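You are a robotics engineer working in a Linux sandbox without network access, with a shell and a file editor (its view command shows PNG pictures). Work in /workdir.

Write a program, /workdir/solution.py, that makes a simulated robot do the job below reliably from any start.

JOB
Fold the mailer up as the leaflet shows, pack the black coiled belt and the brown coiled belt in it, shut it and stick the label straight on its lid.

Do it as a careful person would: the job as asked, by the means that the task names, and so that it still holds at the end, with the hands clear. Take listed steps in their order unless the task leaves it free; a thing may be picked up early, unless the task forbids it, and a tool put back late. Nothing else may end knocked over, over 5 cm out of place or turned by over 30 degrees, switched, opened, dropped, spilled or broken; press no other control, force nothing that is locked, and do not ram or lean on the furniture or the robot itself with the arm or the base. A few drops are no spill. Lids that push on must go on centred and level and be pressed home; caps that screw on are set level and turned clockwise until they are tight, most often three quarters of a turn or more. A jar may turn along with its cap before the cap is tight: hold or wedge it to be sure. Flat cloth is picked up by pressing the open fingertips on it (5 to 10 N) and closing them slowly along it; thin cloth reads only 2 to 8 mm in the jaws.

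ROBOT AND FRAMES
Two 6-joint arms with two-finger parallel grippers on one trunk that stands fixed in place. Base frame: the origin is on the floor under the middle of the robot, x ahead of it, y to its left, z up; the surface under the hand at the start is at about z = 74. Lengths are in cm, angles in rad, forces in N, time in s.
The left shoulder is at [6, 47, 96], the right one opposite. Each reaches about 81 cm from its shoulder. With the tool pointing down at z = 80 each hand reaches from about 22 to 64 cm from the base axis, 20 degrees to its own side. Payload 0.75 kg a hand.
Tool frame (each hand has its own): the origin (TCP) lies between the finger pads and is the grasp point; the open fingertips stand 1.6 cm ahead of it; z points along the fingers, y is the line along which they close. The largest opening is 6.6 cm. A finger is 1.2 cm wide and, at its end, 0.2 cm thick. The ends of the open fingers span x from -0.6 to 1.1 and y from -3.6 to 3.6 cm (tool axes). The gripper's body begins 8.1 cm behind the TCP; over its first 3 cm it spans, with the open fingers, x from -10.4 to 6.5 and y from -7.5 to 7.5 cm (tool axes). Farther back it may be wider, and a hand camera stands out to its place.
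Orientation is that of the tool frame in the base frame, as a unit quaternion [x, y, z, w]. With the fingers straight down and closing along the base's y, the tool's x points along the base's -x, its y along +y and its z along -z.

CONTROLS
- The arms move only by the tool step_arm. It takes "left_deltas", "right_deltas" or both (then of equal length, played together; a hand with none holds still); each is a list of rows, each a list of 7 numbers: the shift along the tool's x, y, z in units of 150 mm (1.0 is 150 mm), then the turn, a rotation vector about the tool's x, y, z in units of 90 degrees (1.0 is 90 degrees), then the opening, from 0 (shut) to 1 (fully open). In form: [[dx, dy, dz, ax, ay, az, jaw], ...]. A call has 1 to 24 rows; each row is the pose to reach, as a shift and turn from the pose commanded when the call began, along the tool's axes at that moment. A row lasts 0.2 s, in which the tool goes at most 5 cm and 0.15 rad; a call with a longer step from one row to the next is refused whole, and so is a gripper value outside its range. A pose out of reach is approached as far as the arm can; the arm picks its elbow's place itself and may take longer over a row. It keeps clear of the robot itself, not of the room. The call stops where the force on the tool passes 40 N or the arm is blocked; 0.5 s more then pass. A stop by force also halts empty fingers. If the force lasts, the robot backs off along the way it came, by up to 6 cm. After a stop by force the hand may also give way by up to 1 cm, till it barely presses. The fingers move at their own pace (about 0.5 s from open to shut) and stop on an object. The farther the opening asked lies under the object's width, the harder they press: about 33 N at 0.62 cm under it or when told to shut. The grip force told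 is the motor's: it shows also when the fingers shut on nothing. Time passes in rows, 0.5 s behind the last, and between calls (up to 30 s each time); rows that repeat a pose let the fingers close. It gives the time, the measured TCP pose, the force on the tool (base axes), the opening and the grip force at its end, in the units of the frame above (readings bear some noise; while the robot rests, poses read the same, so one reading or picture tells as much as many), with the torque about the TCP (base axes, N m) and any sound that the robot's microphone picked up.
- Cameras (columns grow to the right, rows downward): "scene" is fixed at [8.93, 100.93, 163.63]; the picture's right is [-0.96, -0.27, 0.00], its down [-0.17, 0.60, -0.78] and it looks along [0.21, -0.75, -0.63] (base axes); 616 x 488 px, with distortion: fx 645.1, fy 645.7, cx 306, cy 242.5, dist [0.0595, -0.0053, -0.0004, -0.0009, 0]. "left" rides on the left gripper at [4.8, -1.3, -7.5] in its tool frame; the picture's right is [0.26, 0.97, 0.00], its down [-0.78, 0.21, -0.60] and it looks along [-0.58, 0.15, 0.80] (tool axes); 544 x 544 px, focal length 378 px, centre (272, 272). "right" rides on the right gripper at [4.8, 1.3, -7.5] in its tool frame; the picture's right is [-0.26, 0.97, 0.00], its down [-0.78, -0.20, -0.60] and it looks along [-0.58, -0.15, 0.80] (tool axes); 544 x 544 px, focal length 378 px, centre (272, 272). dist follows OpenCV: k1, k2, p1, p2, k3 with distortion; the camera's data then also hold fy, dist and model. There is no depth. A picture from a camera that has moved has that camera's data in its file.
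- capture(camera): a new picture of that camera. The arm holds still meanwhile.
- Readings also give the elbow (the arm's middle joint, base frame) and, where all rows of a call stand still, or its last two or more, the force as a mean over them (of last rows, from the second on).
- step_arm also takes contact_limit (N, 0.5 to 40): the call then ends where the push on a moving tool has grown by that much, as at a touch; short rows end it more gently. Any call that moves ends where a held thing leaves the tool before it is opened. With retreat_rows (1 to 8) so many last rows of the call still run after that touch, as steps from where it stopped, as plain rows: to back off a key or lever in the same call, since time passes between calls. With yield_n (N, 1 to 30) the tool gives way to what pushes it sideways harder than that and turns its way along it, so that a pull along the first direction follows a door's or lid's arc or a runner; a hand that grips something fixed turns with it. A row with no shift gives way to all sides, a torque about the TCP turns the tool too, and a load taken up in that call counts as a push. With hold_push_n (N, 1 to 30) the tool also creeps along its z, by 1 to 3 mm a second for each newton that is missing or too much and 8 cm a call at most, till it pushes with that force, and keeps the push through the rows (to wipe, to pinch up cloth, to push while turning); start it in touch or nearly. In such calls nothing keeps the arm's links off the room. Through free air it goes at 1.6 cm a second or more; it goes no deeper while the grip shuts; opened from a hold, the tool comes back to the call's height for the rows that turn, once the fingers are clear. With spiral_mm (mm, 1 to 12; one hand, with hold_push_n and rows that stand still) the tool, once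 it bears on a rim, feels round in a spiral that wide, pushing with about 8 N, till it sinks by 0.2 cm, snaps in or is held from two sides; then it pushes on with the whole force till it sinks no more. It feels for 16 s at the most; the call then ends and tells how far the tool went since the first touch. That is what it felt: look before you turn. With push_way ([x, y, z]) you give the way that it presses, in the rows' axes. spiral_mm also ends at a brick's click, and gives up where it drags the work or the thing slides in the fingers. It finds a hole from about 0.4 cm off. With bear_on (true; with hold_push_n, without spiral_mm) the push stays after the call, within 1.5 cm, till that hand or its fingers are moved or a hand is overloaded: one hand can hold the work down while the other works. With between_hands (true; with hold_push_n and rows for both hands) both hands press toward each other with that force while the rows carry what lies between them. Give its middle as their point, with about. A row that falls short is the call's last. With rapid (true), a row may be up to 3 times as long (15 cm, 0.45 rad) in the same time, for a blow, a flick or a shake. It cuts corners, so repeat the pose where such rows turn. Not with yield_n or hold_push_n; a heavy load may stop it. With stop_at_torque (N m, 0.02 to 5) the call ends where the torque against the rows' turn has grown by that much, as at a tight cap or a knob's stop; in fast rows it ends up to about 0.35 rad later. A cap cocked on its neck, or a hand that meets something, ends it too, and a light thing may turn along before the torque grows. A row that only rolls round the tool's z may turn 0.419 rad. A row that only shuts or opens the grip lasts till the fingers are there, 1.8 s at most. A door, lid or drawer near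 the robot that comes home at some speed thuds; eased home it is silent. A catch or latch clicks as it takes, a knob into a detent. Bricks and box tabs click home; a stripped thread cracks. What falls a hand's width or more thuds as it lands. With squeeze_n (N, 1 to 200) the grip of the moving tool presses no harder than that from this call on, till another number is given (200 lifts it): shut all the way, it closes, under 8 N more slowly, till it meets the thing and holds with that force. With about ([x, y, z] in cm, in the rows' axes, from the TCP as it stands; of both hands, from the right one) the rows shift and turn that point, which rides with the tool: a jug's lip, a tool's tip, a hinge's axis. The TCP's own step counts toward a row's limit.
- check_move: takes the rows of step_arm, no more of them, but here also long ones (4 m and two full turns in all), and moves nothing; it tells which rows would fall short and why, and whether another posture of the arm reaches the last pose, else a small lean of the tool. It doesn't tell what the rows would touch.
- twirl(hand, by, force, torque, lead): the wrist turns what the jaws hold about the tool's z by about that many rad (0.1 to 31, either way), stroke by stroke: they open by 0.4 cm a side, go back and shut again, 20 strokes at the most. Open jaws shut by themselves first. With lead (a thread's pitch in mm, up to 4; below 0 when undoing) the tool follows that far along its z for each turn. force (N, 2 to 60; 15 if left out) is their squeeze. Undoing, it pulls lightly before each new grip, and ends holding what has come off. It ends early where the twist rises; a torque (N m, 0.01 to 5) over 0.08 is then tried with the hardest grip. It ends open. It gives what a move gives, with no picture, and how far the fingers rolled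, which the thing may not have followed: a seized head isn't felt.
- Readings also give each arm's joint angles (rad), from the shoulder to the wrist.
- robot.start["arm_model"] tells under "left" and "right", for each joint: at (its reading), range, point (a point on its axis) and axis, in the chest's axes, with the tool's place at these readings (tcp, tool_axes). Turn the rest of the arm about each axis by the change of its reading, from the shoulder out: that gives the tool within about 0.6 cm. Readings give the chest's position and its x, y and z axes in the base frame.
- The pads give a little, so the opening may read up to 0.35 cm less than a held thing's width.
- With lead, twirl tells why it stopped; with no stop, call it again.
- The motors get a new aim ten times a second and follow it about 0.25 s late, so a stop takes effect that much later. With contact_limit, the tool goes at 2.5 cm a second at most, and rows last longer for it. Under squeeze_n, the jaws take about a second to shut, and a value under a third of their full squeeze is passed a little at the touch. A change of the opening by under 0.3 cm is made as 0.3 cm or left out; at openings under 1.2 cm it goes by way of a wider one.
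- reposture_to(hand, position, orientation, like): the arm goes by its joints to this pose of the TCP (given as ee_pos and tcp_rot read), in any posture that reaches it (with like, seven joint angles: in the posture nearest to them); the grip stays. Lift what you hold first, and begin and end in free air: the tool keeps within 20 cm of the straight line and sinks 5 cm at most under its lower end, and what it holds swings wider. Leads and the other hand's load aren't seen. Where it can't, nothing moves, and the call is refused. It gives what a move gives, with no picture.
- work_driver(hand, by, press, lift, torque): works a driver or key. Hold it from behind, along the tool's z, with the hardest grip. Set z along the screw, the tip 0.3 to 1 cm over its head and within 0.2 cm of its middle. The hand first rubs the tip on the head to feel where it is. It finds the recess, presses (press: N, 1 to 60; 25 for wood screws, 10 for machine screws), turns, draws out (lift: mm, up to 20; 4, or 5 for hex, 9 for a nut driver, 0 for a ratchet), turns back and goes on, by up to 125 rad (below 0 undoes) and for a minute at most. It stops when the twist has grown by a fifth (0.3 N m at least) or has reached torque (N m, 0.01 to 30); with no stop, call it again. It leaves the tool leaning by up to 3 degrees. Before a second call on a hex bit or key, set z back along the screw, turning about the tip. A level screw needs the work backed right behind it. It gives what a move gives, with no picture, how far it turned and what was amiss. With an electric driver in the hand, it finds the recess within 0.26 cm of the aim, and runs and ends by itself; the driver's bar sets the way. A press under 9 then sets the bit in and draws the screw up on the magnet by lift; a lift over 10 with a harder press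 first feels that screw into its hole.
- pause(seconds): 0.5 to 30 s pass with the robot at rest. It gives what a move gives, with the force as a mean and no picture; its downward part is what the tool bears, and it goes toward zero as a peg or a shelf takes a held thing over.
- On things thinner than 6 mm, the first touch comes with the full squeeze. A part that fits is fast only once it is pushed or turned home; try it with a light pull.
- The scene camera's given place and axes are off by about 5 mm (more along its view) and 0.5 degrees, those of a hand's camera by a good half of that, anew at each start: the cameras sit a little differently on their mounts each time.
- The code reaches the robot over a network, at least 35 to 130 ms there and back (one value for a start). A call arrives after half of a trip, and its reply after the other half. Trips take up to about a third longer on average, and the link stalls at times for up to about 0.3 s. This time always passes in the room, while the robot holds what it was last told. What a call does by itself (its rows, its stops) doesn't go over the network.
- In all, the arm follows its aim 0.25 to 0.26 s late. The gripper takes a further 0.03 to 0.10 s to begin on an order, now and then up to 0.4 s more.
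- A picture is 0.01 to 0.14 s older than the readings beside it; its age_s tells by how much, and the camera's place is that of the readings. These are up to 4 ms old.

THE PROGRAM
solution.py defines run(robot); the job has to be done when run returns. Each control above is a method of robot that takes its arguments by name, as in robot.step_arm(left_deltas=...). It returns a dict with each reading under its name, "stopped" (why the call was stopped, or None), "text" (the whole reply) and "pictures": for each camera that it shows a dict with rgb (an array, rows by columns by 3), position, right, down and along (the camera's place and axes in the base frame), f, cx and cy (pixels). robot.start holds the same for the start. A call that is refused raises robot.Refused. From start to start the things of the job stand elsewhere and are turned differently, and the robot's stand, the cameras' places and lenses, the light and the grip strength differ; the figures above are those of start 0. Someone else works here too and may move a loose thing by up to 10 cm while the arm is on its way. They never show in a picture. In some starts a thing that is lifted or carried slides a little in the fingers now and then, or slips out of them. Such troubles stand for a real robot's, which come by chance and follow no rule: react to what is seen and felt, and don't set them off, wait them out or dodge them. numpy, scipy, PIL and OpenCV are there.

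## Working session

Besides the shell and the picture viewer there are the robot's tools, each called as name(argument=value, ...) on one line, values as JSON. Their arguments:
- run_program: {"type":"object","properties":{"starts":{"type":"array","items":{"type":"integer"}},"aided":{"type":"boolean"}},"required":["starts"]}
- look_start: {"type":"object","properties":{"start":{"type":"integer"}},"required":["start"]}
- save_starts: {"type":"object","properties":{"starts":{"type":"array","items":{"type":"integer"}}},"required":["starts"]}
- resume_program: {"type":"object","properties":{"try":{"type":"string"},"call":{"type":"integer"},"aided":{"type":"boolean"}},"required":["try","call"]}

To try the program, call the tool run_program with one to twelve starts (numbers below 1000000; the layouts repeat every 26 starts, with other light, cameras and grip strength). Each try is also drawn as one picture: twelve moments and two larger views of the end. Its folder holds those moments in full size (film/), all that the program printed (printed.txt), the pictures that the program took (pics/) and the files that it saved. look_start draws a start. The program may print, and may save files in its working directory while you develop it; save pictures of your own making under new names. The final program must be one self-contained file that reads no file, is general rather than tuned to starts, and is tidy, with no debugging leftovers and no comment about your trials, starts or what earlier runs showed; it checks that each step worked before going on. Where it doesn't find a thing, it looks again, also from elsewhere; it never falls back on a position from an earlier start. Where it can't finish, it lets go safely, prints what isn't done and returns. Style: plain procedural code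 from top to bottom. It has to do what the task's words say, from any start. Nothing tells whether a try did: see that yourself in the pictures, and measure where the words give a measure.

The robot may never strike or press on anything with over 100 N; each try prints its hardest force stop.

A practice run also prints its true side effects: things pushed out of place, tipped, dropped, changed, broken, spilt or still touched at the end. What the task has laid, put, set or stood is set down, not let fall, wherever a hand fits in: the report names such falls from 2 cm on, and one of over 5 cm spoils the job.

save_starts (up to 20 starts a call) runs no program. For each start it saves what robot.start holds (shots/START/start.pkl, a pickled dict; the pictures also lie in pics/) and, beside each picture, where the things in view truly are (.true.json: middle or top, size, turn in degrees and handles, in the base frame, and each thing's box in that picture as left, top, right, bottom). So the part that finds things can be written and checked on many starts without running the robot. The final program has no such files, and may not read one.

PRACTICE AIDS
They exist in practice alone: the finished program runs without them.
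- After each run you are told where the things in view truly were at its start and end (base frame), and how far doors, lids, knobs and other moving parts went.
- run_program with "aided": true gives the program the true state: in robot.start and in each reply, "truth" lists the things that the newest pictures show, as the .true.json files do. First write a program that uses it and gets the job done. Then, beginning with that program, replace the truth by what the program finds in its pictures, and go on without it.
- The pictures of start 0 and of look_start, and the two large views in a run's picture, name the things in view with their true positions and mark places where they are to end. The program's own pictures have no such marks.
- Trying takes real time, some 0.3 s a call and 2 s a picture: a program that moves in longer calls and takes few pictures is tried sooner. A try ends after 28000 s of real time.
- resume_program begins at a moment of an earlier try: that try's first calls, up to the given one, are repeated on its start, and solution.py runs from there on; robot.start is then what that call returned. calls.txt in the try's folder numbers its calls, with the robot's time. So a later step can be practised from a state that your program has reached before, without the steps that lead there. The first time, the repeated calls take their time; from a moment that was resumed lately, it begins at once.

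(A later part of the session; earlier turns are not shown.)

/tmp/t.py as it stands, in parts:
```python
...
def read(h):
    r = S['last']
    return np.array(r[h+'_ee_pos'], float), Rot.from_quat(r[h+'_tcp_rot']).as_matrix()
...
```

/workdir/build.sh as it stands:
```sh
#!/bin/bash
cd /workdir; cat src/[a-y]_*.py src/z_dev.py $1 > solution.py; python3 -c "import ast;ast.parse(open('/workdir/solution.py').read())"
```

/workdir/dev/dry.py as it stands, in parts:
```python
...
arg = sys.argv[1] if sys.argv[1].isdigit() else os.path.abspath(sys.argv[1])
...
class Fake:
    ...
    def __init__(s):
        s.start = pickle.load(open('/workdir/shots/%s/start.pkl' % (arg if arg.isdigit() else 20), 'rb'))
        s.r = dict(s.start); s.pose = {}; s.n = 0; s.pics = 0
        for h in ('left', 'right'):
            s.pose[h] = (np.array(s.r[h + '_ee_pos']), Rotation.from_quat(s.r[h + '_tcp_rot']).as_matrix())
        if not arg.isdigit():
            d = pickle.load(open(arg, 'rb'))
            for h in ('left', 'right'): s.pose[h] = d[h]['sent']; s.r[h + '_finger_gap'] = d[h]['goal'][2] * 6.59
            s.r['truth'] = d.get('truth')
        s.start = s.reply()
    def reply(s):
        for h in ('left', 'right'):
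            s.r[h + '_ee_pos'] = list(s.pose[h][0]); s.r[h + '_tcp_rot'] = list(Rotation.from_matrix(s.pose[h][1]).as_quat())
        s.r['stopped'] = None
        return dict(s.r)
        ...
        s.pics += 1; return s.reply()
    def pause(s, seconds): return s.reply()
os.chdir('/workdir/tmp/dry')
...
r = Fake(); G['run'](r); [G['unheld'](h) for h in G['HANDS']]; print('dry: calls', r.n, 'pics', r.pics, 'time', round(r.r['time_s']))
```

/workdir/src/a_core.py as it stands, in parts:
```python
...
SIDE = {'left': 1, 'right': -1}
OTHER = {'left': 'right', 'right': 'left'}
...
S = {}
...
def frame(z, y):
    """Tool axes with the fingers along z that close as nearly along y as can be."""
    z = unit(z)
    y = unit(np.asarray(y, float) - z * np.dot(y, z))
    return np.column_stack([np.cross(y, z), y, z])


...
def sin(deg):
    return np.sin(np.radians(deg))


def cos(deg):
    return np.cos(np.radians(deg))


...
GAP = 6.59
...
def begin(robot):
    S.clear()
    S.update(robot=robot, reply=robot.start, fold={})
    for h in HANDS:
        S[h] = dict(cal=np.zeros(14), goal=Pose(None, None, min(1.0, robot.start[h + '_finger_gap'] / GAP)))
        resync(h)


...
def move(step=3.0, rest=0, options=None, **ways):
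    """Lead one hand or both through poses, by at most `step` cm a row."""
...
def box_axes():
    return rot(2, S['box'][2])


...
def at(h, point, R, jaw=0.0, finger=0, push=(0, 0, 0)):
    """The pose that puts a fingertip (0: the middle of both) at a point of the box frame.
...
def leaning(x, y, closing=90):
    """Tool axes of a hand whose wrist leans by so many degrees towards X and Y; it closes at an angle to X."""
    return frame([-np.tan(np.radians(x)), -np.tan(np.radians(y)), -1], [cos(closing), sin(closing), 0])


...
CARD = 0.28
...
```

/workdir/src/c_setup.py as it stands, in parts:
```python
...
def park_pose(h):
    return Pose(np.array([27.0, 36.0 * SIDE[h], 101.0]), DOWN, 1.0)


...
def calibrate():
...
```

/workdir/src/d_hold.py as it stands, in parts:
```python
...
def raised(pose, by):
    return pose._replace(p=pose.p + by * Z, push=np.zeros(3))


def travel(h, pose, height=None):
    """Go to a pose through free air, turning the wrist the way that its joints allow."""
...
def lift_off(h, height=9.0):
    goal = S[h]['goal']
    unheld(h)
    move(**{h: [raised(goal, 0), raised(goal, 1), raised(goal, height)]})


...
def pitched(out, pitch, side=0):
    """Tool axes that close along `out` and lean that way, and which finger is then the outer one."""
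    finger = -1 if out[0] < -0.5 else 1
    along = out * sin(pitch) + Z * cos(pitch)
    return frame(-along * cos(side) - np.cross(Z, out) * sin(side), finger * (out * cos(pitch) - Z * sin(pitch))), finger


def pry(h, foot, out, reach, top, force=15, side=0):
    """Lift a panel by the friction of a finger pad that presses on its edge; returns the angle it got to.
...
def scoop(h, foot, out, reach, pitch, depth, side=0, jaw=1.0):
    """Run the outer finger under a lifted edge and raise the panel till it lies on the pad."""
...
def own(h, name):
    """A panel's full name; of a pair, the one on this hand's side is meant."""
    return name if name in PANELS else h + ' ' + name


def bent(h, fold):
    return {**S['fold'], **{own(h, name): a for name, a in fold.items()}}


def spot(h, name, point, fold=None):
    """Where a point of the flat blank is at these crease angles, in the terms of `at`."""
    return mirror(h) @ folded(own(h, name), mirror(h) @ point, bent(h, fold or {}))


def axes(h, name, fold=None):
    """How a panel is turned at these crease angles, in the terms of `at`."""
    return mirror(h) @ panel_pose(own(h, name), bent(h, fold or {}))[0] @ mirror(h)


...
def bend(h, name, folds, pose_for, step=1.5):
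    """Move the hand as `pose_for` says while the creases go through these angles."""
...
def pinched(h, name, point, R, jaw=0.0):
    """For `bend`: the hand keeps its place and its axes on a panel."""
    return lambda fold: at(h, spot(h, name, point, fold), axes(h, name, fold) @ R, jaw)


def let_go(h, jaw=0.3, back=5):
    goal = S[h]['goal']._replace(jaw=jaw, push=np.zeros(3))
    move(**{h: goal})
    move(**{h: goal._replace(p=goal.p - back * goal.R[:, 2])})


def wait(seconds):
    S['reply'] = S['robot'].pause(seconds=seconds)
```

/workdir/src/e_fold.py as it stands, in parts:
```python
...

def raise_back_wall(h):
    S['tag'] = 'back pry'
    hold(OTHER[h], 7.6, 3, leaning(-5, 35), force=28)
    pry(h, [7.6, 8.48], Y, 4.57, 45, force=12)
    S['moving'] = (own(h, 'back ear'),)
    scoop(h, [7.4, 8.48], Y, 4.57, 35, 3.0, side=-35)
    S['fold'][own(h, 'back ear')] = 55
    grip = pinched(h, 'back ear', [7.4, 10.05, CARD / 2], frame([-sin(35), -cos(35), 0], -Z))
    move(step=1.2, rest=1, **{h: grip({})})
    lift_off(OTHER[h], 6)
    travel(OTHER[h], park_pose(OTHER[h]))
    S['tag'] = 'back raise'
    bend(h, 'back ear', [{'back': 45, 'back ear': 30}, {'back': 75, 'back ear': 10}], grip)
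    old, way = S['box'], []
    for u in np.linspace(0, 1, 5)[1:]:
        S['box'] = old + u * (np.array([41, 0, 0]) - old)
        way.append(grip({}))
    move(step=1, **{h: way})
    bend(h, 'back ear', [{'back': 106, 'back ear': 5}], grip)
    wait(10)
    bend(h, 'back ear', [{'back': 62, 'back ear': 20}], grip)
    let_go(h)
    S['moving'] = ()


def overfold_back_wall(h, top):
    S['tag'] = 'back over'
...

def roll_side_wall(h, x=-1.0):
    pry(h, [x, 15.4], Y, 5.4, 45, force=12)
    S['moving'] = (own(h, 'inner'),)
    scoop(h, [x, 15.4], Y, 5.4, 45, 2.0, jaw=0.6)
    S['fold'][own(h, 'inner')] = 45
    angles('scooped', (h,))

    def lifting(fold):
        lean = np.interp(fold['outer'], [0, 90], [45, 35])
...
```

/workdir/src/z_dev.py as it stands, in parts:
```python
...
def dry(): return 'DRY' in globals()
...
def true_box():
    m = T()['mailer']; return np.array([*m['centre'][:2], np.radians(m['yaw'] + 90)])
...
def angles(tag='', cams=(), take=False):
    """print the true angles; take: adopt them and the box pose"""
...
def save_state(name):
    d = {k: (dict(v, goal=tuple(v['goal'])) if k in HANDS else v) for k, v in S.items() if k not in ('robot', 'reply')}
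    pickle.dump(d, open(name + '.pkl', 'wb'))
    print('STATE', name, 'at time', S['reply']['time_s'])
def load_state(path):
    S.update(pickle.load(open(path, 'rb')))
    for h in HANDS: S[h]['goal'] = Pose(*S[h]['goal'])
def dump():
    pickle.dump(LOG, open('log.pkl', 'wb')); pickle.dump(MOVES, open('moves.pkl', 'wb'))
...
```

resume_program(try="044_start20", call=140, aided=true)

```text
start 20: the program ran to its end; ended at 400 s after 67 calls; force stops 0; side effects: pk box is still touched; picture: runs/046_start20/film.png
truly, at the start (base frame, cm): mailer middle [33.8, 1.6, 74.1], turned -84.0 degrees; coiled belt middle [61.7, 25.5, 74.9], turned -159.0 degrees; mailer inside top [34.2, 1.7, 74.3], turned -84.0 degrees; coiled belt middle [31.9, 36.9, 74.9], turned 130.0 degrees; label middle [37.5, -29.2, 81.5], turned -101.0 degrees; mailer left inner wall middle [32.0, 19.8, 74.1], turned to -0.0 degrees (shut 90.0, open 0.0); mailer left wall top middle [32.3, 16.6, 74.1], turned to -0.0 degrees (shut 90.0, open 0.0); mailer left back ear middle [40.7, 13.1, 74.1], turned to 0.0 degrees (shut 90.0, open 0.0); mailer left outer wall middle [32.6, 13.4, 74.1], turned to -0.0 degrees (shut 90.0, open 0.0); coiled belt middle [48.4, 30.8, 74.9], turned -130.0 degrees; mailer left lid wing middle [48.8, 13.0, 74.1], turned to 0.0 degrees (shut 90.0, open 0.0); mailer right front ear middle [26.9, -9.9, 74.1], turned to -0.0 degrees (shut 90.0, open 0.0); mailer left front ear middle [24.8, 11.5, 74.1], turned to -0.0 degrees (shut 90.0, open 0.0); mailer right outer wall middle [35.0, -10.1, 74.1], turned to -0.0 degrees (shut 90.0, open 0.0); mailer right wall top middle [35.3, -13.4, 74.1], turned to -0.0 degrees (shut 90.0, open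 0.0); mailer front wall middle [25.8, 0.8, 74.1], turned to 0.0 degrees (shut 90.0, open 0.0)
truly, at the end (base frame, cm): mailer middle [40.3, 0.4, 74.1], turned -93.0 degrees; coiled belt middle [61.7, 25.5, 74.9], turned -159.0 degrees; mailer inside top [40.7, 0.3, 74.3], turned -93.0 degrees; coiled belt middle [31.9, 36.9, 74.9], turned 130.0 degrees; label middle [37.5, -29.2, 81.5], turned -101.0 degrees; mailer left inner wall middle [40.8, 10.6, 81.1], turned to 58.5 degrees (shut 90.0, open 0.0); mailer right outer wall middle [39.7, -11.4, 74.2], turned to 0.1 degrees (shut 90.0, open 0.0); mailer right front ear middle [33.4, -10.0, 76.7], turned to -10.2 degrees (shut 90.0, open 0.0); mailer left wall top middle [40.9, 12.9, 79.1], turned to 34.6 degrees (shut 90.0, open 0.0); mailer left front ear middle [36.9, 9.7, 77.5], turned to 73.6 degrees (shut 90.0, open 0.0); mailer right back ear middle [45.9, -10.7, 76.8], turned to -1.1 degrees (shut 90.0, open 0.0); mailer right wall top middle [39.5, -14.7, 74.2], turned to -0.1 degrees (shut 90.0, open 0.0); mailer front wall middle [34.3, 0.7, 76.9], turned to 73.3 degrees (shut 90.0, open 0.0); mailer left outer wall middle [40.8, 11.0, 76.5], turned to 51.3 degrees (shut 90.0, open 0.0); mailer left back ear middle [45.0, 9.4, 77.5], turned to 70.5 degrees (shut 90.0, open 0.0); mailer back wall middle [46.5, 0.0, 76.9], turned to 68.7 degrees (shut 90.0, open 0.0)
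truly, parts that move: mailer left inner wall turns from 90 (shut) to 0 (open) degrees: -0 at the start, -0.2 to 111 on the way, 58.5 at the end; mailer left wall top turns from 90 (shut) to 0 (open) degrees: -0 at the start, -0 to 65.3 on the way, 34.6 at the end; mailer left back ear turns from 90 (shut) to 0 (open) degrees: 0 at the start, -16.5 to 114.5 on the way, 70.5 at the end; mailer left outer wall turns from 90 (shut) to 0 (open) degrees: -0 at the start, -0 to 93.9 on the way, 51.3 at the end; mailer left lid wing turns from 90 (shut) to 0 (open) degrees: 0 at the start, 0 to 0 on the way, 0 at the end; mailer right front ear turns from 90 (shut) to 0 (open) degrees: -0 at the start, -10.2 to -0 on the way, -10.2 at the end; mailer left front ear turns from 90 (shut) to 0 (open) degrees: -0 at the start, -10.2 to 111.5 on the way, 73.6 at the end; mailer right outer wall turns from 90 (shut) to 0 (open) degrees: -0 at the start, -0 to 0.2 on the way, 0.1 at the end
ear 25 t=299 (0.0 0.0 0.1 y0 t0) front=86 back=81 lfe=22 lbe=-16 rfe=-10 rbe=-1
ear 60 t=301 (0.0 0.0 0.1 y0 t0) front=86 back=81 lfe=54 lbe=-16 rfe=-10 rbe=-1
ear top t=303 (0.0 0.0 0.1 y0 t0) front=82 back=81 lfe=111 lbe=-16 rfe=-10 rbe=-1
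ear 25 t=321 (0.0 -0.1 0.1 y0 t0) front=81 back=82 lfe=65 lbe=24 rfe=-10 rbe=-1
ear 60 t=323 (0.0 -0.1 0.1 y0 t0) front=81 lfe=65 lbe=47 rfe=-10 rbe=-1
ear top t=325 (0.0 -0.1 0.1 y0 t0) front=81 back=74 lfe=65 lbe=113 rfe=-10 rbe=-1
ears t=337 (0.0 -0.1 0.1 y0 t0) front=81 lfe=65 lbe=67 rfe=-10 rbe=-1
STATE s3 at time 337.2
   pry in 0.49 angle 30.9 r -0.73
scooped t=361 (0.0 -0.1 0.1 y0 t0) front=81 back=74 lfe=65 lbe=67 lo=12 lt=9 li=6 rfe=-10 rbe=-1
lifted t=366 (0.0 -0.1 0.1 y0 t0) front=73 back=70 lfe=101 lbe=99 lo=94 lt=16 li=11 rfe=-10 rbe=-1
eased t=377 (0.0 -0.1 0.1 y0 t0) front=73 back=70 lfe=72 lo=50 lt=6 li=1 rfe=-10 rbe=-1
rolling 138 t=389 (0.0 -0.1 0.1 y0 t0) front=73 back=69 lfe=100 lbe=99 lo=93 lt=19 li=12 rfe=-10 rbe=-1
rolling 180 t=391 (0.0 -0.1 0.1 y0 t0) front=73 back=69 lfe=104 lbe=103 lo=94 lt=53 li=26 rfe=-10 rbe=-1
rolling 210 t=393 (0.0 -0.1 0.1 y0 t0) front=73 back=69 lfe=88 lbe=88 lo=87 lt=65 li=56 rfe=-10 rbe=-1
rolling 250 t=395 (0.0 -0.1 0.1 y0 t0) front=73 back=69 lfe=89 lbe=89 lo=89 lt=56 li=95 rfe=-10 rbe=-1
squeezed t=397 (0.0 -0.1 0.1 y0 t0) front=73 back=69 lfe=89 lbe=89 lo=89 lt=51 li=111 rfe=-10 rbe=-1
1.75
side t=400 (0.0 -0.1 0.1 y0 t0) front=73 back=69 lfe=74 lbe=70 lo=51 lt=35 li=58 rfe=-10 rbe=-1
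STATE s4 at time 399.5
```

```bash
cd /workdir && cat runs/011_start20/solution.py | tail -25; python3 - <<'EOF'
import json,glob,numpy as np
for s in range(26):
    T={}
    for f in glob.glob(f'/workdir/shots/{s}/pics/*.true.json'):
        d=json.load(open(f)); d=d if isinstance(d,list) else d.get('things',d)
        for t in d:
            T[t['name']+str(np.round(t.get('centre',[0])[0]))]=t
    m=[t for t in T.values() if t['name']=='mailer']
    o=[(t['name'][:5],*np.round(t['centre'][:2]).astype(int).tolist()) for t in T.values() if not t['name'].startswith('mailer') and 'centre' in t and 'goal' not in t['name']]
    print(s, (np.round(m[0]['centre'][:2],1), round(m[0]['yaw']+90)) if m else None, o)
EOF
```

```text
def force(h):
    return box_axes().T @ np.array(S['reply'][h + '_contact_force'])
def save_state(name):
    pickle.dump({k: v for k, v in S.items() if k not in ('robot', 'reply')}, open(name + '.pkl', 'wb'))
    print('STATE', name, 'at time', S['reply']['time_s'])
def load_state(path):
    S.update(pickle.load(open(path, 'rb')))
def dump():
    pickle.dump(LOG, open('log.pkl', 'wb'))
def run(robot):
    begin(robot)
    S['box']=true_box()+[0.5,-0.5,0.02]
    move(step=4,left=park_pose('left'),right=park_pose('right'))
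    calibrate()
    save_state('cal')
    print(true_box())
    # touch tests on the bare table
    for h,pt,R in [('left',[0,24,0],frame([0,-1,-1],[0,1,-1])),('left',[16,17,0],frame([0.3,-0.3,-1],[0,1,0])),('right',[-2,-23,0],frame([0,0.3,-1],[0,1,0])),('right',[0,-3,CARD],frame([0.2,0.5,-1],[0,1,0]))]:
        pt=np.array(pt,float)
        move(**{h:[at(pt+[0,0,12],R),at(pt+[0,0,1.5],R)]}); print(h,'arrive',tip(h)-pt); settle(h); print('   settled',tip(h)-pt,S[h]['shift'])
        for z in [0.6,0.3,0.1,0,-0.1,-0.3,-0.6,-0.9]:
            move(step=0.4,**{h:at(pt+[0,0,z],R)}); print('   ',z,tip(h)-pt,force(h))
        move(**{h:at(pt+[0,0,12],R)}); print('   up',tip(h)-pt)
        move(**{h:park_pose(h)})
    dump()
0 (array([28.7,  4.7]), -20) [('coile', 27, 33), ('coile', 59, 11), ('label', 38, -31)]
1 (array([37. , -4.6]), -34) [('coile', 55, 25), ('coile', 30, 37), ('label', 44, -32), ('coile', 43, 31)]
2 (array([25. ,  2.1]), -2) [('coile', 50, 24), ('coile', 41, 22), ('label', 32, -28), ('label', 36, -26)]
3 (array([34.5, -0.2]), -32) [('coile', 58, 30), ('coile', 35, 23), ('label', 34, -30), ('coile', 43, 36)]
4 (array([28.3,  7.5]), -17) [('coile', 52, 30), ('label', 41, -32)]
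5 (array([34.6, -2.6]), 17) [('coile', 48, 22), ('coile', 68, 34), ('label', 54, -35)]
6 (array([38.4, -1.3]), 7) [('coile', 36, 33), ('coile', 50, 21), ('label', 61, -34)]
7 (array([34.3, 11.7]), -11) [('coile', 29, 36), ('coile', 28, 57), ('label', 56, -20), ('coile', 43, 46)]
8 (array([30.3, -2.6]), -37) [('coile', 33, 37), ('coile', 54, 16), ('label', 52, -28)]
9 (array([35.7,  5.9]), -4) [('coile', 58, 30), ('coile', 61, 15), ('label', 32, -29), ('coile', 43, 31)]
10 (array([35.2,  0.5]), -28) [('coile', 59, 23), ('coile', 31, 27), ('label', 57, -33)]
11 (array([34.1, -4.6]), 15) [('coile', 30, 42), ('coile', 55, 25), ('label', 52, -31), ('coile', 43, 31)]
12 (array([22.7, -0.1]), 4) [('coile', 29, 35), ('coile', 59, 30), ('label', 45, -28)]
13 (array([35.5, 10.7]), -18) [('coile', 28, 34), ('coile', 63, 28), ('label', 58, -28), ('coile', 48, 36)]
14 (array([32.5,  7.8]), -25) [('coile', 52, 46), ('coile', 53, 19), ('label', 52, -16)]
15 (array([29.9,  9.2]), 19) [('coile', 28, 47), ('coile', 57, 23), ('label', 38, -24), ('label', 41, -22)]
16 (array([33., -4.]), 4) [('coile', 29, 34), ('coile', 38, 42), ('label', 45, -31), ('coile', 43, 31)]
17 (array([37.1,  8.1]), -29) [('coile', 60, 23), ('coile', 53, 40), ('label', 33, -29), ('coile', 43, 41)]
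18 (array([33.5,  2.5]), -27) [('coile', 32, 30), ('coile', 44, 49), ('label', 54, -32), ('coile', 43, 36)]
19 (array([35.6, 20.2]), -17) [('coile', 64, 38), ('label', 49, -22), ('coile', 48, 41)]
20 (array([33.8,  1.6]), 6) [('coile', 62, 26), ('coile', 32, 37), ('label', 38, -29), ('coile', 48, 31)]
21 (array([25. ,  6.3]), -25) [('coile', 30, 32), ('coile', 48, 24), ('label', 41, -19), ('coile', 38, 41)]
22 (array([35.8,  5.5]), 31) [('coile', 27, 32), ('coile', 56, 34), ('label', 30, -33)]
23 (array([33.1,  8.4]), 1) [('coile', 64, 22), ('coile', 47, 26), ('label', 50, -27)]
24 (array([31.6,  7.8]), 18) [('coile', 34, 46), ('coile', 30, 36), ('label', 37, -29), ('coile', 43, 41)]
25 (array([37.7, -1.6]), -57) [('coile', 59, 16), ('coile', 63, -21), ('label', 34, -32), ('label', 38, -35)]
```

```bash
cd /workdir && python3 - <<'EOF'
s=open('src/e_fold.py').read()
s=s.replace("def raise_back_wall(h):","def raise_back_wall(h, home):").replace("np.array([41, 0, 0]) - old","home - old")
s=s.replace("'back ear': 5}], grip)\n    wait(10)","'back ear': 5}], grip)\n    angles('top', ('scene', OTHER[h]))\n    wait(10)").replace("{'back': 62, 'back ear': 20}","{'back': 66, 'back ear': 15}").replace("    let_go(h)\n    S['moving'] = ()\n\n\ndef overfold_back","    let_go(h, 0.6)\n    S['moving'] = ()\n\n\ndef overfold_back")
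open('src/e_fold.py','w').write(s)
EOF
cat > dev/e12.py <<'EOF'
def run(robot):
    begin(robot)
    S['box']=true_box()+[0.5,-0.5,0.02]
    move(step=4,left=park_pose('left'),right=park_pose('right'))
    if not dry(): calibrate()
    save_state('cal')
    print('gauge',S['box']-true_box())
    raise_back_wall('left',S['box'].copy()); angles('rest',('scene','left')); wait(20); angles('rest later',('scene','left'))
    dump()
EOF
./build.sh dev/e12.py && for s in 9 16 23; do python3 dev/dry.py $s; done
```

```text
Traceback (most recent call last):
  File "/workdir/dev/dry.py", line 52, in <module>
    r = Fake(); G['run'](r); [G['unheld'](h) for h in G['HANDS']]; print('dry: calls', r.n, 'pics', r.pics, 'time', round(r.r['time_s']))
                ~~~~~~~~^^^
  File "solution.py", line 983, in run
    S['box']=true_box()+[0.5,-0.5,0.02]
             ~~~~~~~~^^
  File "solution.py", line 875, in true_box
    m = T()['mailer']; return np.array([*m['centre'][:2], np.radians(m['yaw'] + 90)])
        ~~~^^^^^^^^^^
KeyError: 'mailer'
Traceback (most recent call last):
  File "/workdir/dev/dry.py", line 52, in <module>
    r = Fake(); G['run'](r); [G['unheld'](h) for h in G['HANDS']]; print('dry: calls', r.n, 'pics', r.pics, 'time', round(r.r['time_s']))
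                ~~~~~~~~^^^
  File "solution.py", line 983, in run
    S['box']=true_box()+[0.5,-0.5,0.02]
             ~~~~~~~~^^
  File "solution.py", line 875, in true_box
    m = T()['mailer']; return np.array([*m['centre'][:2], np.radians(m['yaw'] + 90)])
        ~~~^^^^^^^^^^
KeyError: 'mailer'
Traceback (most recent call last):
  File "/workdir/dev/dry.py", line 52, in <module>
    r = Fake(); G['run'](r); [G['unheld'](h) for h in G['HANDS']]; print('dry: calls', r.n, 'pics', r.pics, 'time', round(r.r['time_s']))
                ~~~~~~~~^^^
  File "solution.py", line 983, in run
    S['box']=true_box()+[0.5,-0.5,0.02]
             ~~~~~~~~^^
  File "solution.py", line 875, in true_box
    m = T()['mailer']; return np.array([*m['centre'][:2], np.radians(m['yaw'] + 90)])
        ~~~^^^^^^^^^^
KeyError: 'mailer'
```

```bash
cd /workdir && python3 - <<'EOF'
s=open('dev/dry.py').read()
s=s.replace("        if not arg.isdigit():\n","""        if arg.isdigit():
            import json, glob
            s.r['truth'] = [t for f in glob.glob('/workdir/shots/%s/pics/*.true.json' % arg) for t in (lambda d: d if isinstance(d, list) else d['things'])(json.load(open(f)))]
        else:
""")
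s=s.replace("def pause(s, seconds): return s.reply()","def pause(s, seconds): s.r['time_s'] += seconds; return s.reply()")
open('dev/dry.py','w').write(s)
EOF
for s in 9 16 23; do python3 dev/dry.py $s; done
```

```text
  !! SLACK back raise left -0.12 [40.72 16.4  77.39] [-0.43  0.66  2.11 -1.97  0.82  3.07]
dry: calls 27 pics 0 time 81
  !! SLACK back raise left -0.11 [36.45  7.02 77.39] [-0.78  0.67  2.1  -2.54  0.68 -3.06]
dry: calls 27 pics 0 time 81
  !! SLACK back raise left -0.15 [37.4  19.26 77.48] [-0.41  0.6   2.29 -2.08  0.85  3.1 ]
dry: calls 27 pics 0 time 81
```

```bash
cd /workdir && sed -i "s/S\['box'\].copy()/np.array([41,0,0.])/" dev/e12.py && ./build.sh dev/e12.py && for s in 9 16 23; do python3 dev/dry.py $s; done
```

```text
dry: calls 27 pics 0 time 82
dry: calls 27 pics 0 time 82
dry: calls 27 pics 0 time 82
```

run_program(starts=[9,16,23], aided=true)

```text
start 9: the program ran to its end; ended at 137 s after 65 calls; force stops 0; side effects: none; picture: runs/047_start9/film.png
truly, at the start (base frame, cm): mailer middle [35.7, 5.9, 74.1], turned -94.0 degrees; coiled belt middle [58.0, 30.3, 74.9], turned -62.0 degrees; mailer inside top [36.1, 5.9, 74.3], turned -94.0 degrees; coiled belt middle [61.2, 15.0, 74.9], turned -19.0 degrees; label middle [32.1, -29.2, 81.5], turned -97.0 degrees; mailer left inner wall middle [36.9, 24.2, 74.1], turned to -0.0 degrees (shut 90.0, open 0.0); coiled belt middle [43.4, 30.8, 74.9], turned -130.0 degrees; mailer left wall top middle [36.7, 21.0, 74.1], turned to -0.0 degrees (shut 90.0, open 0.0); mailer left outer wall middle [36.5, 17.7, 74.1], turned to -0.0 degrees (shut 90.0, open 0.0); mailer right front ear middle [27.1, -4.3, 74.1], turned to -0.0 degrees (shut 90.0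, open 0.0); mailer right wall top middle [34.8, -9.1, 74.1], turned to -0.0 degrees (shut 90.0, open 0.0); mailer right inner wall middle [34.6, -12.3, 74.1], turned to -0.0 degrees (shut 90.0, open 0.0); mailer left back ear middle [44.3, 16.2, 74.1], turned to 0.0 degrees (shut 90.0, open 0.0); mailer right outer wall middle [35.0, -5.9, 74.1], turned to -0.0 degrees (shut 90.0, open 0.0); mailer left front ear middle [28.4, 17.1, 74.1], turned to -0.0 degrees (shut 90.0, open 0.0); mailer left lid wing middle [52.4, 14.8, 74.1], turned to 0.0 degrees (shut 90.0, open 0.0)
truly, at the end (base frame, cm): mailer middle [40.4, 0.5, 74.1], turned -95.0 degrees; coiled belt middle [58.0, 30.3, 74.9], turned -62.0 degrees; mailer inside top [40.8, 0.5, 74.3], turned -95.0 degrees; coiled belt middle [61.2, 15.0, 74.9], turned -19.0 degrees; label middle [32.1, -29.2, 81.5], turned -97.0 degrees; mailer left back ear middle [47.1, 10.4, 77.1], turned to 31.0 degrees (shut 90.0, open 0.0); mailer left wall top middle [41.8, 15.6, 74.2], turned to 1.2 degrees (shut 90.0, open 0.0); mailer left inner wall middle [42.1, 18.7, 74.3], turned to 0.3 degrees (shut 90.0, open 0.0); mailer left lid wing middle [52.5, 9.3, 83.2], turned to 0.1 degrees (shut 90.0, open 0.0); mailer left outer wall middle [41.5, 12.3, 74.2], turned to 0.5 degrees (shut 90.0, open 0.0); mailer left front ear middle [33.4, 12.0, 74.2], turned to 1.3 degrees (shut 90.0, open 0.0); coiled belt middle [43.4, 30.8, 74.9], turned -130.0 degrees; mailer back wall middle [47.2, -0.1, 76.6], turned to 56.0 degrees (shut 90.0, open 0.0); mailer lid middle [51.6, -0.5, 83.2], turned to 0.1 degrees (shut 90.0, open 0.0); mailer tuck flap middle [55.8, -0.9, 89.5], turned to -0.0 degrees (shut 90.0, open 0.0); mailer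 front wall middle [32.3, 1.3, 74.2], turned to 0.3 degrees (shut 90.0, open 0.0)
truly, parts that move: mailer left inner wall turns from 90 (shut) to 0 (open) degrees: -0 at the start, -0 to 0.3 on the way, 0.3 at the end; mailer left wall top turns from 90 (shut) to 0 (open) degrees: -0 at the start, -0 to 1.4 on the way, 1.2 at the end; mailer left outer wall turns from 90 (shut) to 0 (open) degrees: -0 at the start, -2.3 to 5 on the way, 0.5 at the end; mailer right front ear turns from 90 (shut) to 0 (open) degrees: -0 at the start, -0 to -0 on the way, -0 at the end; mailer right wall top turns from 90 (shut) to 0 (open) degrees: -0 at the start, -0 to -0 on the way, -0 at the end; mailer right inner wall turns from 90 (shut) to 0 (open) degrees: -0 at the start, -0 to -0 on the way, -0 at the end; mailer left back ear turns from 90 (shut) to 0 (open) degrees: 0 at the start, 0 to 54.6 on the way, 31 at the end; mailer right outer wall turns from 90 (shut) to 0 (open) degrees: -0 at the start, -0 to -0 on the way, 0 at the end
calibrated 0.5914660066010738 [149, 121, 122, 138, 186, 162, 209, 262, 164, 146, 152, 115, 96, 114] [35.98  5.42 -0.07]
left [-0.87  0.21 -0.44 -0.34 -2.   -2.19] [ 0.22 -0.06 -0.22] [ 0.02  0.18 -0.19 -0.2   0.53]
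right [-0.19  0.24 -0.43 -0.7   1.24  2.05] [-0.23  0.05  0.46] [-0.2  -0.08 -0.24 -0.2   0.52]
STATE cal at time 53.9
gauge [ 0.28 -0.48 -0.  ]
   pry in -0.14 angle 39.5 r 0.06
top t=100 (-1.4 0.7 0.2 y-11 t0) back=103 lfe=1 lbe=17 lo=-2 lt=1
rest t=116 (-0.4 0.2 0.1 y-5 t0) back=56 lfe=1 lbe=31 lt=1
rest later t=137 (-0.4 0.2 0.1 y-5 t0) back=56 lfe=1 lbe=31 lt=1

start 16: the program ran to its end; ended at 134 s after 65 calls; force stops 0; side effects: none; picture: runs/047_start16/film.png
truly, at the start (base frame, cm): mailer middle [33.0, -4.0, 74.1], turned -86.0 degrees; coiled belt middle [28.6, 34.5, 74.9], turned 44.0 degrees; mailer inside top [33.4, -4.0, 74.3], turned -86.0 degrees; coiled belt middle [37.9, 41.9, 74.9], turned 134.0 degrees; label middle [45.4, -30.7, 81.5], turned -123.0 degrees; mailer back wall middle [41.1, -3.5, 74.1], turned to -0.0 degrees (shut 90.0, open 0.0); mailer right outer wall middle [33.8, -15.8, 74.1], turned to -0.0 degrees (shut 90.0, open 0.0); mailer front wall middle [25.0, -4.5, 74.1], turned to 0.0 degrees (shut 90.0, open 0.0); mailer right back ear middle [41.6, -14.2, 74.1], turned to 0.0 degrees (shut 90.0, open 0.0); mailer right front ear middle [25.7, -15.2, 74.1], turned to -0.0 degrees (shut 90.0, open 0.0); mailer right wall top middle [34.0, -19.1, 74.1], turned to -0.0 degrees (shut 90.0, open 0.0); coiled belt middle [43.4, 30.8, 74.9], turned -130.0 degrees; mailer left inner wall middle [31.8, 14.2, 74.1], turned to -0.0 degrees (shut 90.0, open 0.0); mailer left outer wall middle [32.3, 7.8, 74.1], turned to -0.0 degrees (shut 90.0, open 0.0); mailer lid middle [49.0, -3.0, 74.1], turned to -0.0 degrees (shut 90.0, open 0.0); mailer left wall top middle [32.0, 11.0, 74.1], turned to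 -0.0 degrees (shut 90.0, open 0.0)
truly, at the end (base frame, cm): mailer middle [40.8, -0.5, 74.1], turned -93.0 degrees; coiled belt middle [28.6, 34.5, 74.9], turned 44.0 degrees; mailer inside top [41.2, -0.6, 74.3], turned -93.0 degrees; coiled belt middle [37.9, 41.9, 74.9], turned 134.0 degrees; label middle [45.4, -30.7, 81.5], turned -123.0 degrees; mailer left back ear middle [47.2, 9.7, 77.0], turned to 25.8 degrees (shut 90.0, open 0.0); mailer left wall top middle [41.6, 14.5, 74.2], turned to 0.0 degrees (shut 90.0, open 0.0); mailer left lid wing middle [52.5, 8.7, 83.2], turned to 0.1 degrees (shut 90.0, open 0.0); mailer left inner wall middle [41.8, 17.7, 74.2], turned to 0.0 degrees (shut 90.0, open 0.0); mailer left outer wall middle [41.4, 11.2, 74.2], turned to 0.5 degrees (shut 90.0, open 0.0); mailer left front ear middle [33.4, 10.6, 74.3], turned to 1.3 degrees (shut 90.0, open 0.0); mailer back wall middle [47.6, -0.9, 76.6], turned to 56.2 degrees (shut 90.0, open 0.0); mailer lid middle [52.0, -1.1, 83.2], turned to 0.1 degrees (shut 90.0, open 0.0); coiled belt middle [43.4, 30.8, 74.9], turned -130.0 degrees; mailer tuck flap middle [56.2, -1.4, 89.5], turned to -0.0 degrees (shut 90.0, open 0.0); mailer front wall middle [32.7, -0.1, 74.2], turned to 1.1 degrees (shut 90.0, open 0.0)
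truly, parts that move: mailer back wall turns from 90 (shut) to 0 (open) degrees: -0 at the start, -0 to 104.1 on the way, 56.2 at the end; mailer right outer wall turns from 90 (shut) to 0 (open) degrees: -0 at the start, -0 to -0 on the way, 0 at the end; mailer front wall turns from 90 (shut) to 0 (open) degrees: 0 at the start, 0 to 1.1 on the way, 1.1 at the end; mailer right back ear turns from 90 (shut) to 0 (open) degrees: 0 at the start, 0 to 0.1 on the way, 0.1 at the end; mailer right front ear turns from 90 (shut) to 0 (open) degrees: -0 at the start, -0 to -0 on the way, -0 at the end; mailer right wall top turns from 90 (shut) to 0 (open) degrees: -0 at the start, -0 to -0 on the way, -0 at the end; mailer left inner wall turns from 90 (shut) to 0 (open) degrees: -0 at the start, -0 to -0 on the way, 0 at the end; mailer left outer wall turns from 90 (shut) to 0 (open) degrees: -0 at the start, -0.6 to 2 on the way, 0.5 at the end
calibrated 0.43661714959522446 [78, 114, 199, 134, 236, 176, 224, 238, 269, 144, 114, 118, 146, 137] [33.07 -3.84  0.07]
left [ 0.19  0.08 -0.09 -0.12  0.8   4.43] [-0.61  0.07  0.56] [ 0.25 -0.02  0.47 -0.3   0.78]
right [ 0.58  0.03  0.06 -0.58 -1.2   2.3 ] [-0.2  -0.13  0.08] [-0.34  0.02 -0.01  0.11 -0.18]
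STATE cal at time 52.0
gauge [0.07 0.16 0.  ]
   pry in -0.0 angle 43.6 r -0.04
top t=98 (-0.7 -0.6 0.2 y-6 t0) back=104 lbe=11
rest t=113 (0.0 -0.8 0.1 y-3 t0) front=1 back=56 lfe=1 lbe=26
rest later t=134 (0.0 -0.8 0.1 y-3 t0) front=1 back=56 lfe=1 lbe=26

start 23: the program ran to its end; ended at 133 s after 65 calls; force stops 0; side effects: none; picture: runs/047_start23/film.png
truly, at the start (base frame, cm): mailer middle [33.1, 8.4, 74.1], turned -89.0 degrees; coiled belt middle [63.9, 22.3, 74.9], turned -74.0 degrees; mailer inside top [33.5, 8.4, 74.3], turned -89.0 degrees; coiled belt middle [46.9, 26.3, 74.9], turned -61.0 degrees; label middle [49.8, -27.4, 81.5], turned -73.0 degrees; mailer left back ear middle [40.9, 19.2, 74.1], turned to 0.0 degrees (shut 90.0, open 0.0); mailer left outer wall middle [32.9, 20.2, 74.1], turned to -0.0 degrees (shut 90.0, open 0.0); mailer left wall top middle [32.9, 23.5, 74.1], turned to -0.0 degrees (shut 90.0, open 0.0); mailer left inner wall middle [32.8, 26.6, 74.1], turned to -0.0 degrees (shut 90.0, open 0.0); mailer right inner wall middle [33.4, -9.9, 74.1], turned to -0.0 degrees (shut 90.0, open 0.0); mailer right wall top middle [33.3, -6.7, 74.1], turned to -0.0 degrees (shut 90.0, open 0.0); mailer right outer wall middle [33.3, -3.4, 74.1], turned to -0.0 degrees (shut 90.0, open 0.0); mailer back wall middle [41.2, 8.5, 74.1], turned to -0.0 degrees (shut 90.0, open 0.0); mailer left front ear middle [25.0, 19.0, 74.1], turned to -0.0 degrees (shut 90.0, open 0.0); mailer left lid wing middle [49.0, 18.5, 74.1], turned to 0.0 degrees (shut 90.0, open 0.0); mailer right back ear middle [41.2, -2.3, 74.1], turned to 0.0 degrees (shut 90.0, open 0.0)
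truly, at the end (base frame, cm): mailer middle [40.9, -0.2, 74.1], turned -93.0 degrees; coiled belt middle [63.9, 22.3, 74.9], turned -74.0 degrees; mailer inside top [41.3, -0.3, 74.3], turned -93.0 degrees; coiled belt middle [47.0, 26.3, 74.9], turned -60.0 degrees; label middle [49.8, -27.4, 81.5], turned -73.0 degrees; mailer left back ear middle [47.2, 9.9, 77.1], turned to 29.5 degrees (shut 90.0, open 0.0); mailer left lid wing middle [52.6, 9.1, 83.2], turned to 0.1 degrees (shut 90.0, open 0.0); mailer left wall top middle [41.6, 14.8, 74.2], turned to 0.8 degrees (shut 90.0, open 0.0); mailer left inner wall middle [41.8, 18.0, 74.3], turned to 0.5 degrees (shut 90.0, open 0.0); mailer left outer wall middle [41.5, 11.5, 74.2], turned to 0.4 degrees (shut 90.0, open 0.0); mailer back wall middle [47.7, -0.6, 76.6], turned to 56.1 degrees (shut 90.0, open 0.0); mailer lid middle [52.1, -0.8, 83.2], turned to -0.0 degrees (shut 90.0, open 0.0); mailer tuck flap middle [56.4, -1.0, 89.5], turned to -0.0 degrees (shut 90.0, open 0.0); coiled belt middle [48.4, 35.8, 74.9], turned -130.0 degrees; mailer front wall middle [32.9, 0.1, 74.2], turned to 0.7 degrees (shut 90.0, open 0.0); mailer right lid wing middle [51.7, -10.6, 83.2], turned to 0.1 degrees (shut 90.0, open 0.0)
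truly, parts that move: mailer left back ear turns from 90 (shut) to 0 (open) degrees: 0 at the start, 0 to 53.8 on the way, 29.5 at the end; mailer left outer wall turns from 90 (shut) to 0 (open) degrees: -0 at the start, -1.7 to 4.8 on the way, 0.4 at the end; mailer left wall top turns from 90 (shut) to 0 (open) degrees: -0 at the start, -0 to 0.8 on the way, 0.8 at the end; mailer left inner wall turns from 90 (shut) to 0 (open) degrees: -0 at the start, -0 to 0.5 on the way, 0.5 at the end; mailer right inner wall turns from 90 (shut) to 0 (open) degrees: -0 at the start, -0 to -0 on the way, -0 at the end; mailer right wall top turns from 90 (shut) to 0 (open) degrees: -0 at the start, -0 to -0 on the way, -0 at the end; mailer right outer wall turns from 90 (shut) to 0 (open) degrees: -0 at the start, -0 to -0 on the way, 0 at the end; mailer back wall turns from 90 (shut) to 0 (open) degrees: -0 at the start, -0 to 104.2 on the way, 56.1 at the end
calibrated 0.5246237198260577 [221, 114, 114, 108, 171, 161, 192, 263, 161, 262, 127, 159, 141, 92] [33.01  8.31  0.01]
left [-0.09  0.35 -0.49 -0.05  0.8  -2.16] [ 0.19  0.06 -0.4 ] [ 0.32  0.08 -0.18 -0.36  0.5 ]
right [ 0.38  0.28 -0.07 -1.    0.02  1.77] [-0.13  0.02  0.29] [ 0.05 -0.17  0.24  0.03  0.01]
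STATE cal at time 50.1
gauge [-0.09 -0.09 -0.  ]
   pry in -0.13 angle 42.7 r 0.09
top t=96 (-0.9 0.0 0.2 y-9 t0) back=104 lfe=1 lbe=15 lo=-2
rest t=112 (0.1 -0.5 0.1 y-3 t0) back=56 lfe=1 lbe=30
rest later t=133 (0.1 -0.5 0.1 y-3 t0) back=56 lbe=30
```

```bash
cd /workdir && python3 - <<'EOF'
s=open('src/e_fold.py').read()
a=s.index('def roll_side_wall(')
t='''def push_front_wall(h, top, hold_s=0):
    R, finger = pitched(-X, 20)

    def pushing(fold, force=1):
        a = fold['front']
        point = spot(h, 'front', [-5.15 - np.interp(a, [8, 30, 60], [5.6, 5.0, 4.5]), 2.5, -0.1], fold)
        return at(h, point, R, 0.5, finger, force * a / 25 * axes(h, 'front', fold)[:, 2])
    S['moving'] = ('front',)
    first = S['fold']['front'] - 14
    travel(h, raised(pushing({'front': first}, 0), 4), 9)
    S['fold']['front'] = first
    bend(h, 'front', [{'front': top}], lambda fold: pushing(fold, 0.3), step=0.8)
    angles('front top', (h,))
    bend(h, 'front', [{'front': 76}], lambda fold: pushing(fold, 0))
    S['fold']['front'] = 88
    lift_off(h, 6)
    S['moving'] = ()


def hold_back_wall(h):
    R, point = frame([-sin(28), -cos(28), 0], -Z), np.array([8.4, 7.0, CARD / 2])
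    grip, opened = pinched(h, 'back', point, R), pinched(h, 'back', point, R, 0.6)
    travel(h, pinched(h, 'back', point - 9 * R[:, 2], R, 0.6)({}))
    S['moving'] = ('back', own(h, 'back ear'), own(h, 'wing'))
    move(step=1.2, rest=1, **{h: [opened({}), grip({}), grip({})]})
    bend(h, 'back', [{'back': 92}], grip)
    S['moving'] = ()


def lift_side_wall(h, x=-1.0):
    pry(h, [x, 15.4], Y, 5.4, 45, force=12)
    S['moving'] = (own(h, 'inner'),)
    scoop(h, [x, 15.4], Y, 5.4, 45, 2.0, jaw=0.6)
    S['fold'][own(h, 'inner')] = 45
    angles('scooped', (h,))

    def lifting(fold):
        lean = np.interp(fold['outer'], [0, 90], [45, 35])
        return at(h, spot(h, 'inner', [x, 18.8, -0.1], fold), leaning(0, lean), 0.6, 1)
    bend(h, 'inner', [{'outer': 40, 'top': 10, 'inner': 25}, {'outer': 88, 'top': 25, 'inner': 25}], lifting)
    angles('lifted', (h,))
    wait(5)
    bend(h, 'inner', [{'outer': 35, 'top': 8, 'inner': 20}], lifting)
    let_go(h, 0.6, 4)
    angles('eased', (h,))
    S['fold'].update({own(h, 'outer'): 45})
    S['moving'] = ()


def roll_side_wall(h, x=-1.0):
    def rolling(fold):
        a = sum(fold.values())
        point = spot(h, 'inner', [x, 19.2, -0.1], fold)
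        jaw = 1.0 if a < 195 else (9.2 - point[1]) / GAP
        return at(h, point, leaning(-8, np.interp(a, [60, 180], [10, 0]), -90), jaw, 1)
    first = {'outer': 40, 'top': S['fold'][own(h, 'top')], 'inner': S['fold'][own(h, 'inner')]}
    start = rolling(first)
    travel(h, start._replace(p=start.p + 2.5 * SIDE[h] * box_axes()[:, 1]), 14)
    S['fold'] = bent(h, first)
    for fold in ({'outer': 88, 'top': max(25, first['top']), 'inner': max(25, first['inner'])}, {'outer': 90, 'top': 60, 'inner': 60}, {'outer': 90, 'top': 80, 'inner': 80}):
        bend(h, 'inner', [fold], rolling, step=1)
        angles('rolling %d' % sum(fold.values()), (h,))
    move(rest=3, **{h: at(h, [x, 8.48, 2.2], leaning(-8, 0, -90))})
    S['fold'] = bent(h, {'top': 90, 'inner': 90})
    angles('squeezed', (h, 'scene')); print(S['reply'][h + '_finger_gap'])
    let_go(h, 0.4, 7)
'''
open('src/e_fold.py','w').write(s[:a]+t)
EOF
cat > dev/e13.py <<'EOF'
def run(robot):
    begin(robot)
    load_state('/workdir/runs/046_start20/s4.pkl'); h='left'
    S['tag']='nudge'
    lift_off(h,6)
    push_front_wall(h,96); angles('nudged',('scene','left'),take=True)
    lift_off('right'); S['tag']='pinch'
    hold_back_wall('right'); angles('pinched',('scene','left')); save_state('s1')
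    S['tag']='roll'
    roll_side_wall('left'); angles('side',('scene','left'),take=True)
    let_go('right',0.6,9); angles('released',('scene','left','right'),take=True); wait(20); angles('later',('scene','left','right'),take=True); save_state('s2')
    dump()
EOF
./build.sh dev/e13.py && python3 dev/dry.py runs/046_start20/s4.pkl; tail -3 runs/046_start20/calls.txt
```

```text
  !! LOW pinch right 0.8
  !! BOX pinch right right back ear 0.1 tool point [ 0.16  0.   -1.44] tcp [ 6.44 -8.31  4.24] {'front': 88, 'back': 73, 'lfe': 74, 'lbe': 70, 'rfe': -10, 'rbe': -1, 'rw': 0, 'ro': 0, 'rt': 0, 'lo': 51, 'lt': 35, 'li': 58}
  !! BOX roll right right back ear 0.1 tool point [ 0.16  0.   -1.44] tcp [ 5.   -8.31  4.44] {'front': 88, 'back': 92, 'lfe': 74, 'lbe': 70, 'rfe': -10, 'rbe': -1, 'rw': 0, 'ro': 0, 'rt': 0, 'lo': 48, 'lt': 35, 'li': 58}
  !! BOX roll left left top 0.5 tool point [-1.4  -1.82 -1.44] tcp [-1.54  7.38  5.11] {'front': 88, 'back': 92, 'lfe': 74, 'lbe': 70, 'rfe': -10, 'rbe': -1, 'rw': 0, 'ro': 0, 'rt': 0, 'lo': 90, 'lt': 70, 'li': 70}
dry: calls 18 pics 0 time 61
205 399.5 s step_arm
206 399.6 s capture
207 399.8 s capture
```

resume_program(try="046_start20", call=207, aided=true)

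```text
start 20: the program ran to its end; ended at 471 s after 37 calls; force stops 2, the hardest at 46 N; side effects: pk label feed is still touched; picture: runs/048_start20/film.png
truly, at the start (base frame, cm): mailer middle [33.8, 1.6, 74.1], turned -84.0 degrees; coiled belt middle [61.7, 25.5, 74.9], turned -159.0 degrees; mailer inside top [34.2, 1.7, 74.3], turned -84.0 degrees; coiled belt middle [31.9, 36.9, 74.9], turned 130.0 degrees; label middle [37.5, -29.2, 81.5], turned -101.0 degrees; mailer left inner wall middle [32.0, 19.8, 74.1], turned to -0.0 degrees (shut 90.0, open 0.0); mailer left wall top middle [32.3, 16.6, 74.1], turned to -0.0 degrees (shut 90.0, open 0.0); mailer left back ear middle [40.7, 13.1, 74.1], turned to 0.0 degrees (shut 90.0, open 0.0); mailer left outer wall middle [32.6, 13.4, 74.1], turned to -0.0 degrees (shut 90.0, open 0.0); coiled belt middle [48.4, 30.8, 74.9], turned -130.0 degrees; mailer left lid wing middle [48.8, 13.0, 74.1], turned to 0.0 degrees (shut 90.0, open 0.0); mailer right front ear middle [26.9, -9.9, 74.1], turned to -0.0 degrees (shut 90.0, open 0.0); mailer left front ear middle [24.8, 11.5, 74.1], turned to -0.0 degrees (shut 90.0, open 0.0); mailer right outer wall middle [35.0, -10.1, 74.1], turned to -0.0 degrees (shut 90.0, open 0.0); mailer right wall top middle [35.3, -13.4, 74.1], turned to -0.0 degrees (shut 90.0, open 0.0); mailer front wall middle [25.8, 0.8, 74.1], turned to 0.0 degrees (shut 90.0, open 0.0)
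truly, at the end (base frame, cm): mailer middle [37.2, 1.3, 74.1], turned -107.0 degrees; coiled belt middle [61.7, 25.5, 74.9], turned -159.0 degrees; mailer inside top [37.6, 1.1, 74.3], turned -107.0 degrees; coiled belt middle [31.9, 36.9, 74.9], turned 130.0 degrees; label middle [35.8, -30.6, 81.9], turned -103.0 degrees; mailer left inner wall middle [40.2, 11.2, 81.7], turned to 68.3 degrees (shut 90.0, open 0.0); mailer right lid wing middle [41.1, -10.2, 84.9], turned to 1.1 degrees (shut 90.0, open 0.0); mailer right back ear middle [39.5, -10.6, 76.9], turned to 1.4 degrees (shut 90.0, open 0.0); mailer left wall top middle [40.7, 13.1, 79.3], turned to 11.7 degrees (shut 90.0, open 0.0); mailer left lid wing middle [46.8, 8.7, 84.9], turned to 0.0 degrees (shut 90.0, open 0.0); mailer left front ear middle [36.1, 11.1, 77.5], turned to 75.4 degrees (shut 90.0, open 0.0); mailer left back ear middle [43.0, 8.6, 77.3], turned to 85.2 degrees (shut 90.0, open 0.0); mailer left outer wall middle [40.2, 11.3, 76.6], turned to 55.5 degrees (shut 90.0, open 0.0); mailer lid middle [44.0, -0.8, 84.9], turned to -0.1 degrees (shut 90.0, open 0.0); mailer right wall top middle [32.9, -13.2, 74.2], turned to -0.0 degrees (shut 90.0, open 0.0); mailer front wall middle [31.4, 3.0, 76.9], turned to 72.7 degrees (shut 90.0, open 0.0)
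truly, parts that move: mailer left inner wall turns from 90 (shut) to 0 (open) degrees: -0 at the start, -0.2 to 116 on the way, 68.3 at the end; mailer left wall top turns from 90 (shut) to 0 (open) degrees: -0 at the start, -7.2 to 65.3 on the way, 11.7 at the end; mailer left back ear turns from 90 (shut) to 0 (open) degrees: 0 at the start, -16.5 to 153.3 on the way, 85.2 at the end; mailer left outer wall turns from 90 (shut) to 0 (open) degrees: -0 at the start, -0 to 97.2 on the way, 55.5 at the end; mailer left lid wing turns from 90 (shut) to 0 (open) degrees: 0 at the start, 0 to 0 on the way, 0 at the end; mailer right front ear turns from 90 (shut) to 0 (open) degrees: -0 at the start, -10.2 to -0 on the way, -10.2 at the end; mailer left front ear turns from 90 (shut) to 0 (open) degrees: -0 at the start, -10.2 to 129.7 on the way, 75.4 at the end; mailer right outer wall turns from 90 (shut) to 0 (open) degrees: -0 at the start, -0 to 0.2 on the way, 0.1 at the end
front top t=409 (0.0 0.0 0.1 y0 t0) front=93 back=69 lfe=88 lbe=67 lo=46 li=58 rfe=-10 rbe=-1
nudged t=412 (0.0 0.0 0.1 y0 t0) front=85 back=69 lfe=81 lo=46 lt=35 li=58 rfe=-10 rbe=-1
  ** pinch t=421 stopped in row 4 (right hand) : the force on the tool passed its limit at 41 N (the readings are from after the stop); the
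  ** pinch t=424 the right wrist leant on something, up to 19 N : 
pinched t=424 (-2.3 2.7 0.1 y-6 t0) front=85 back=71 lfe=80 lbe=68 li=58 rfe=-10 rbe=2 rw=1
STATE s1 at time 423.9
rolling 181 t=432 (-2.2 1.4 0.1 y-9 t0) front=81 back=72 lfe=87 lbe=120 lo=78 lt=40 li=72 rbe=2 rw=1
rolling 210 t=435 (-1.6 0.7 0.1 y-9 t0) front=80 back=82 lfe=125 lbe=153 lo=94 lt=26 li=85 rbe=2 rw=1
  ** roll t=437 stopped in row 6 (left hand) : the force on the tool passed its limit at 46 N (the readings are from after the stop); the
rolling 250 t=437 (-1.4 0.5 0.1 y-9 t0) front=78 back=82 lfe=126 lbe=151 lo=96 lt=11 li=99 rbe=2 rw=1
squeezed t=439 (-1.4 0.5 0.1 y-9 t0) front=76 back=80 lfe=129 lbe=148 lo=97 lt=-5 li=114 rbe=2 rw=1
4.03
side t=446 (-2.1 0.2 0.2 y-6 t0) back=80 lfe=79 lbe=85 lo=63 lt=12 li=73 rw=1
released t=449 (-1.1 0.4 0.1 y-6 t0) front=73 lfe=75 lbe=85 lo=56 lt=12 li=68 rbe=1 rw=1
later t=470 (0.0 0.0 0.1 y0 t0) front=73 lfe=75 lbe=85 lo=56 lt=12 li=68 rbe=1 rw=1
STATE s2 at time 470.2
```

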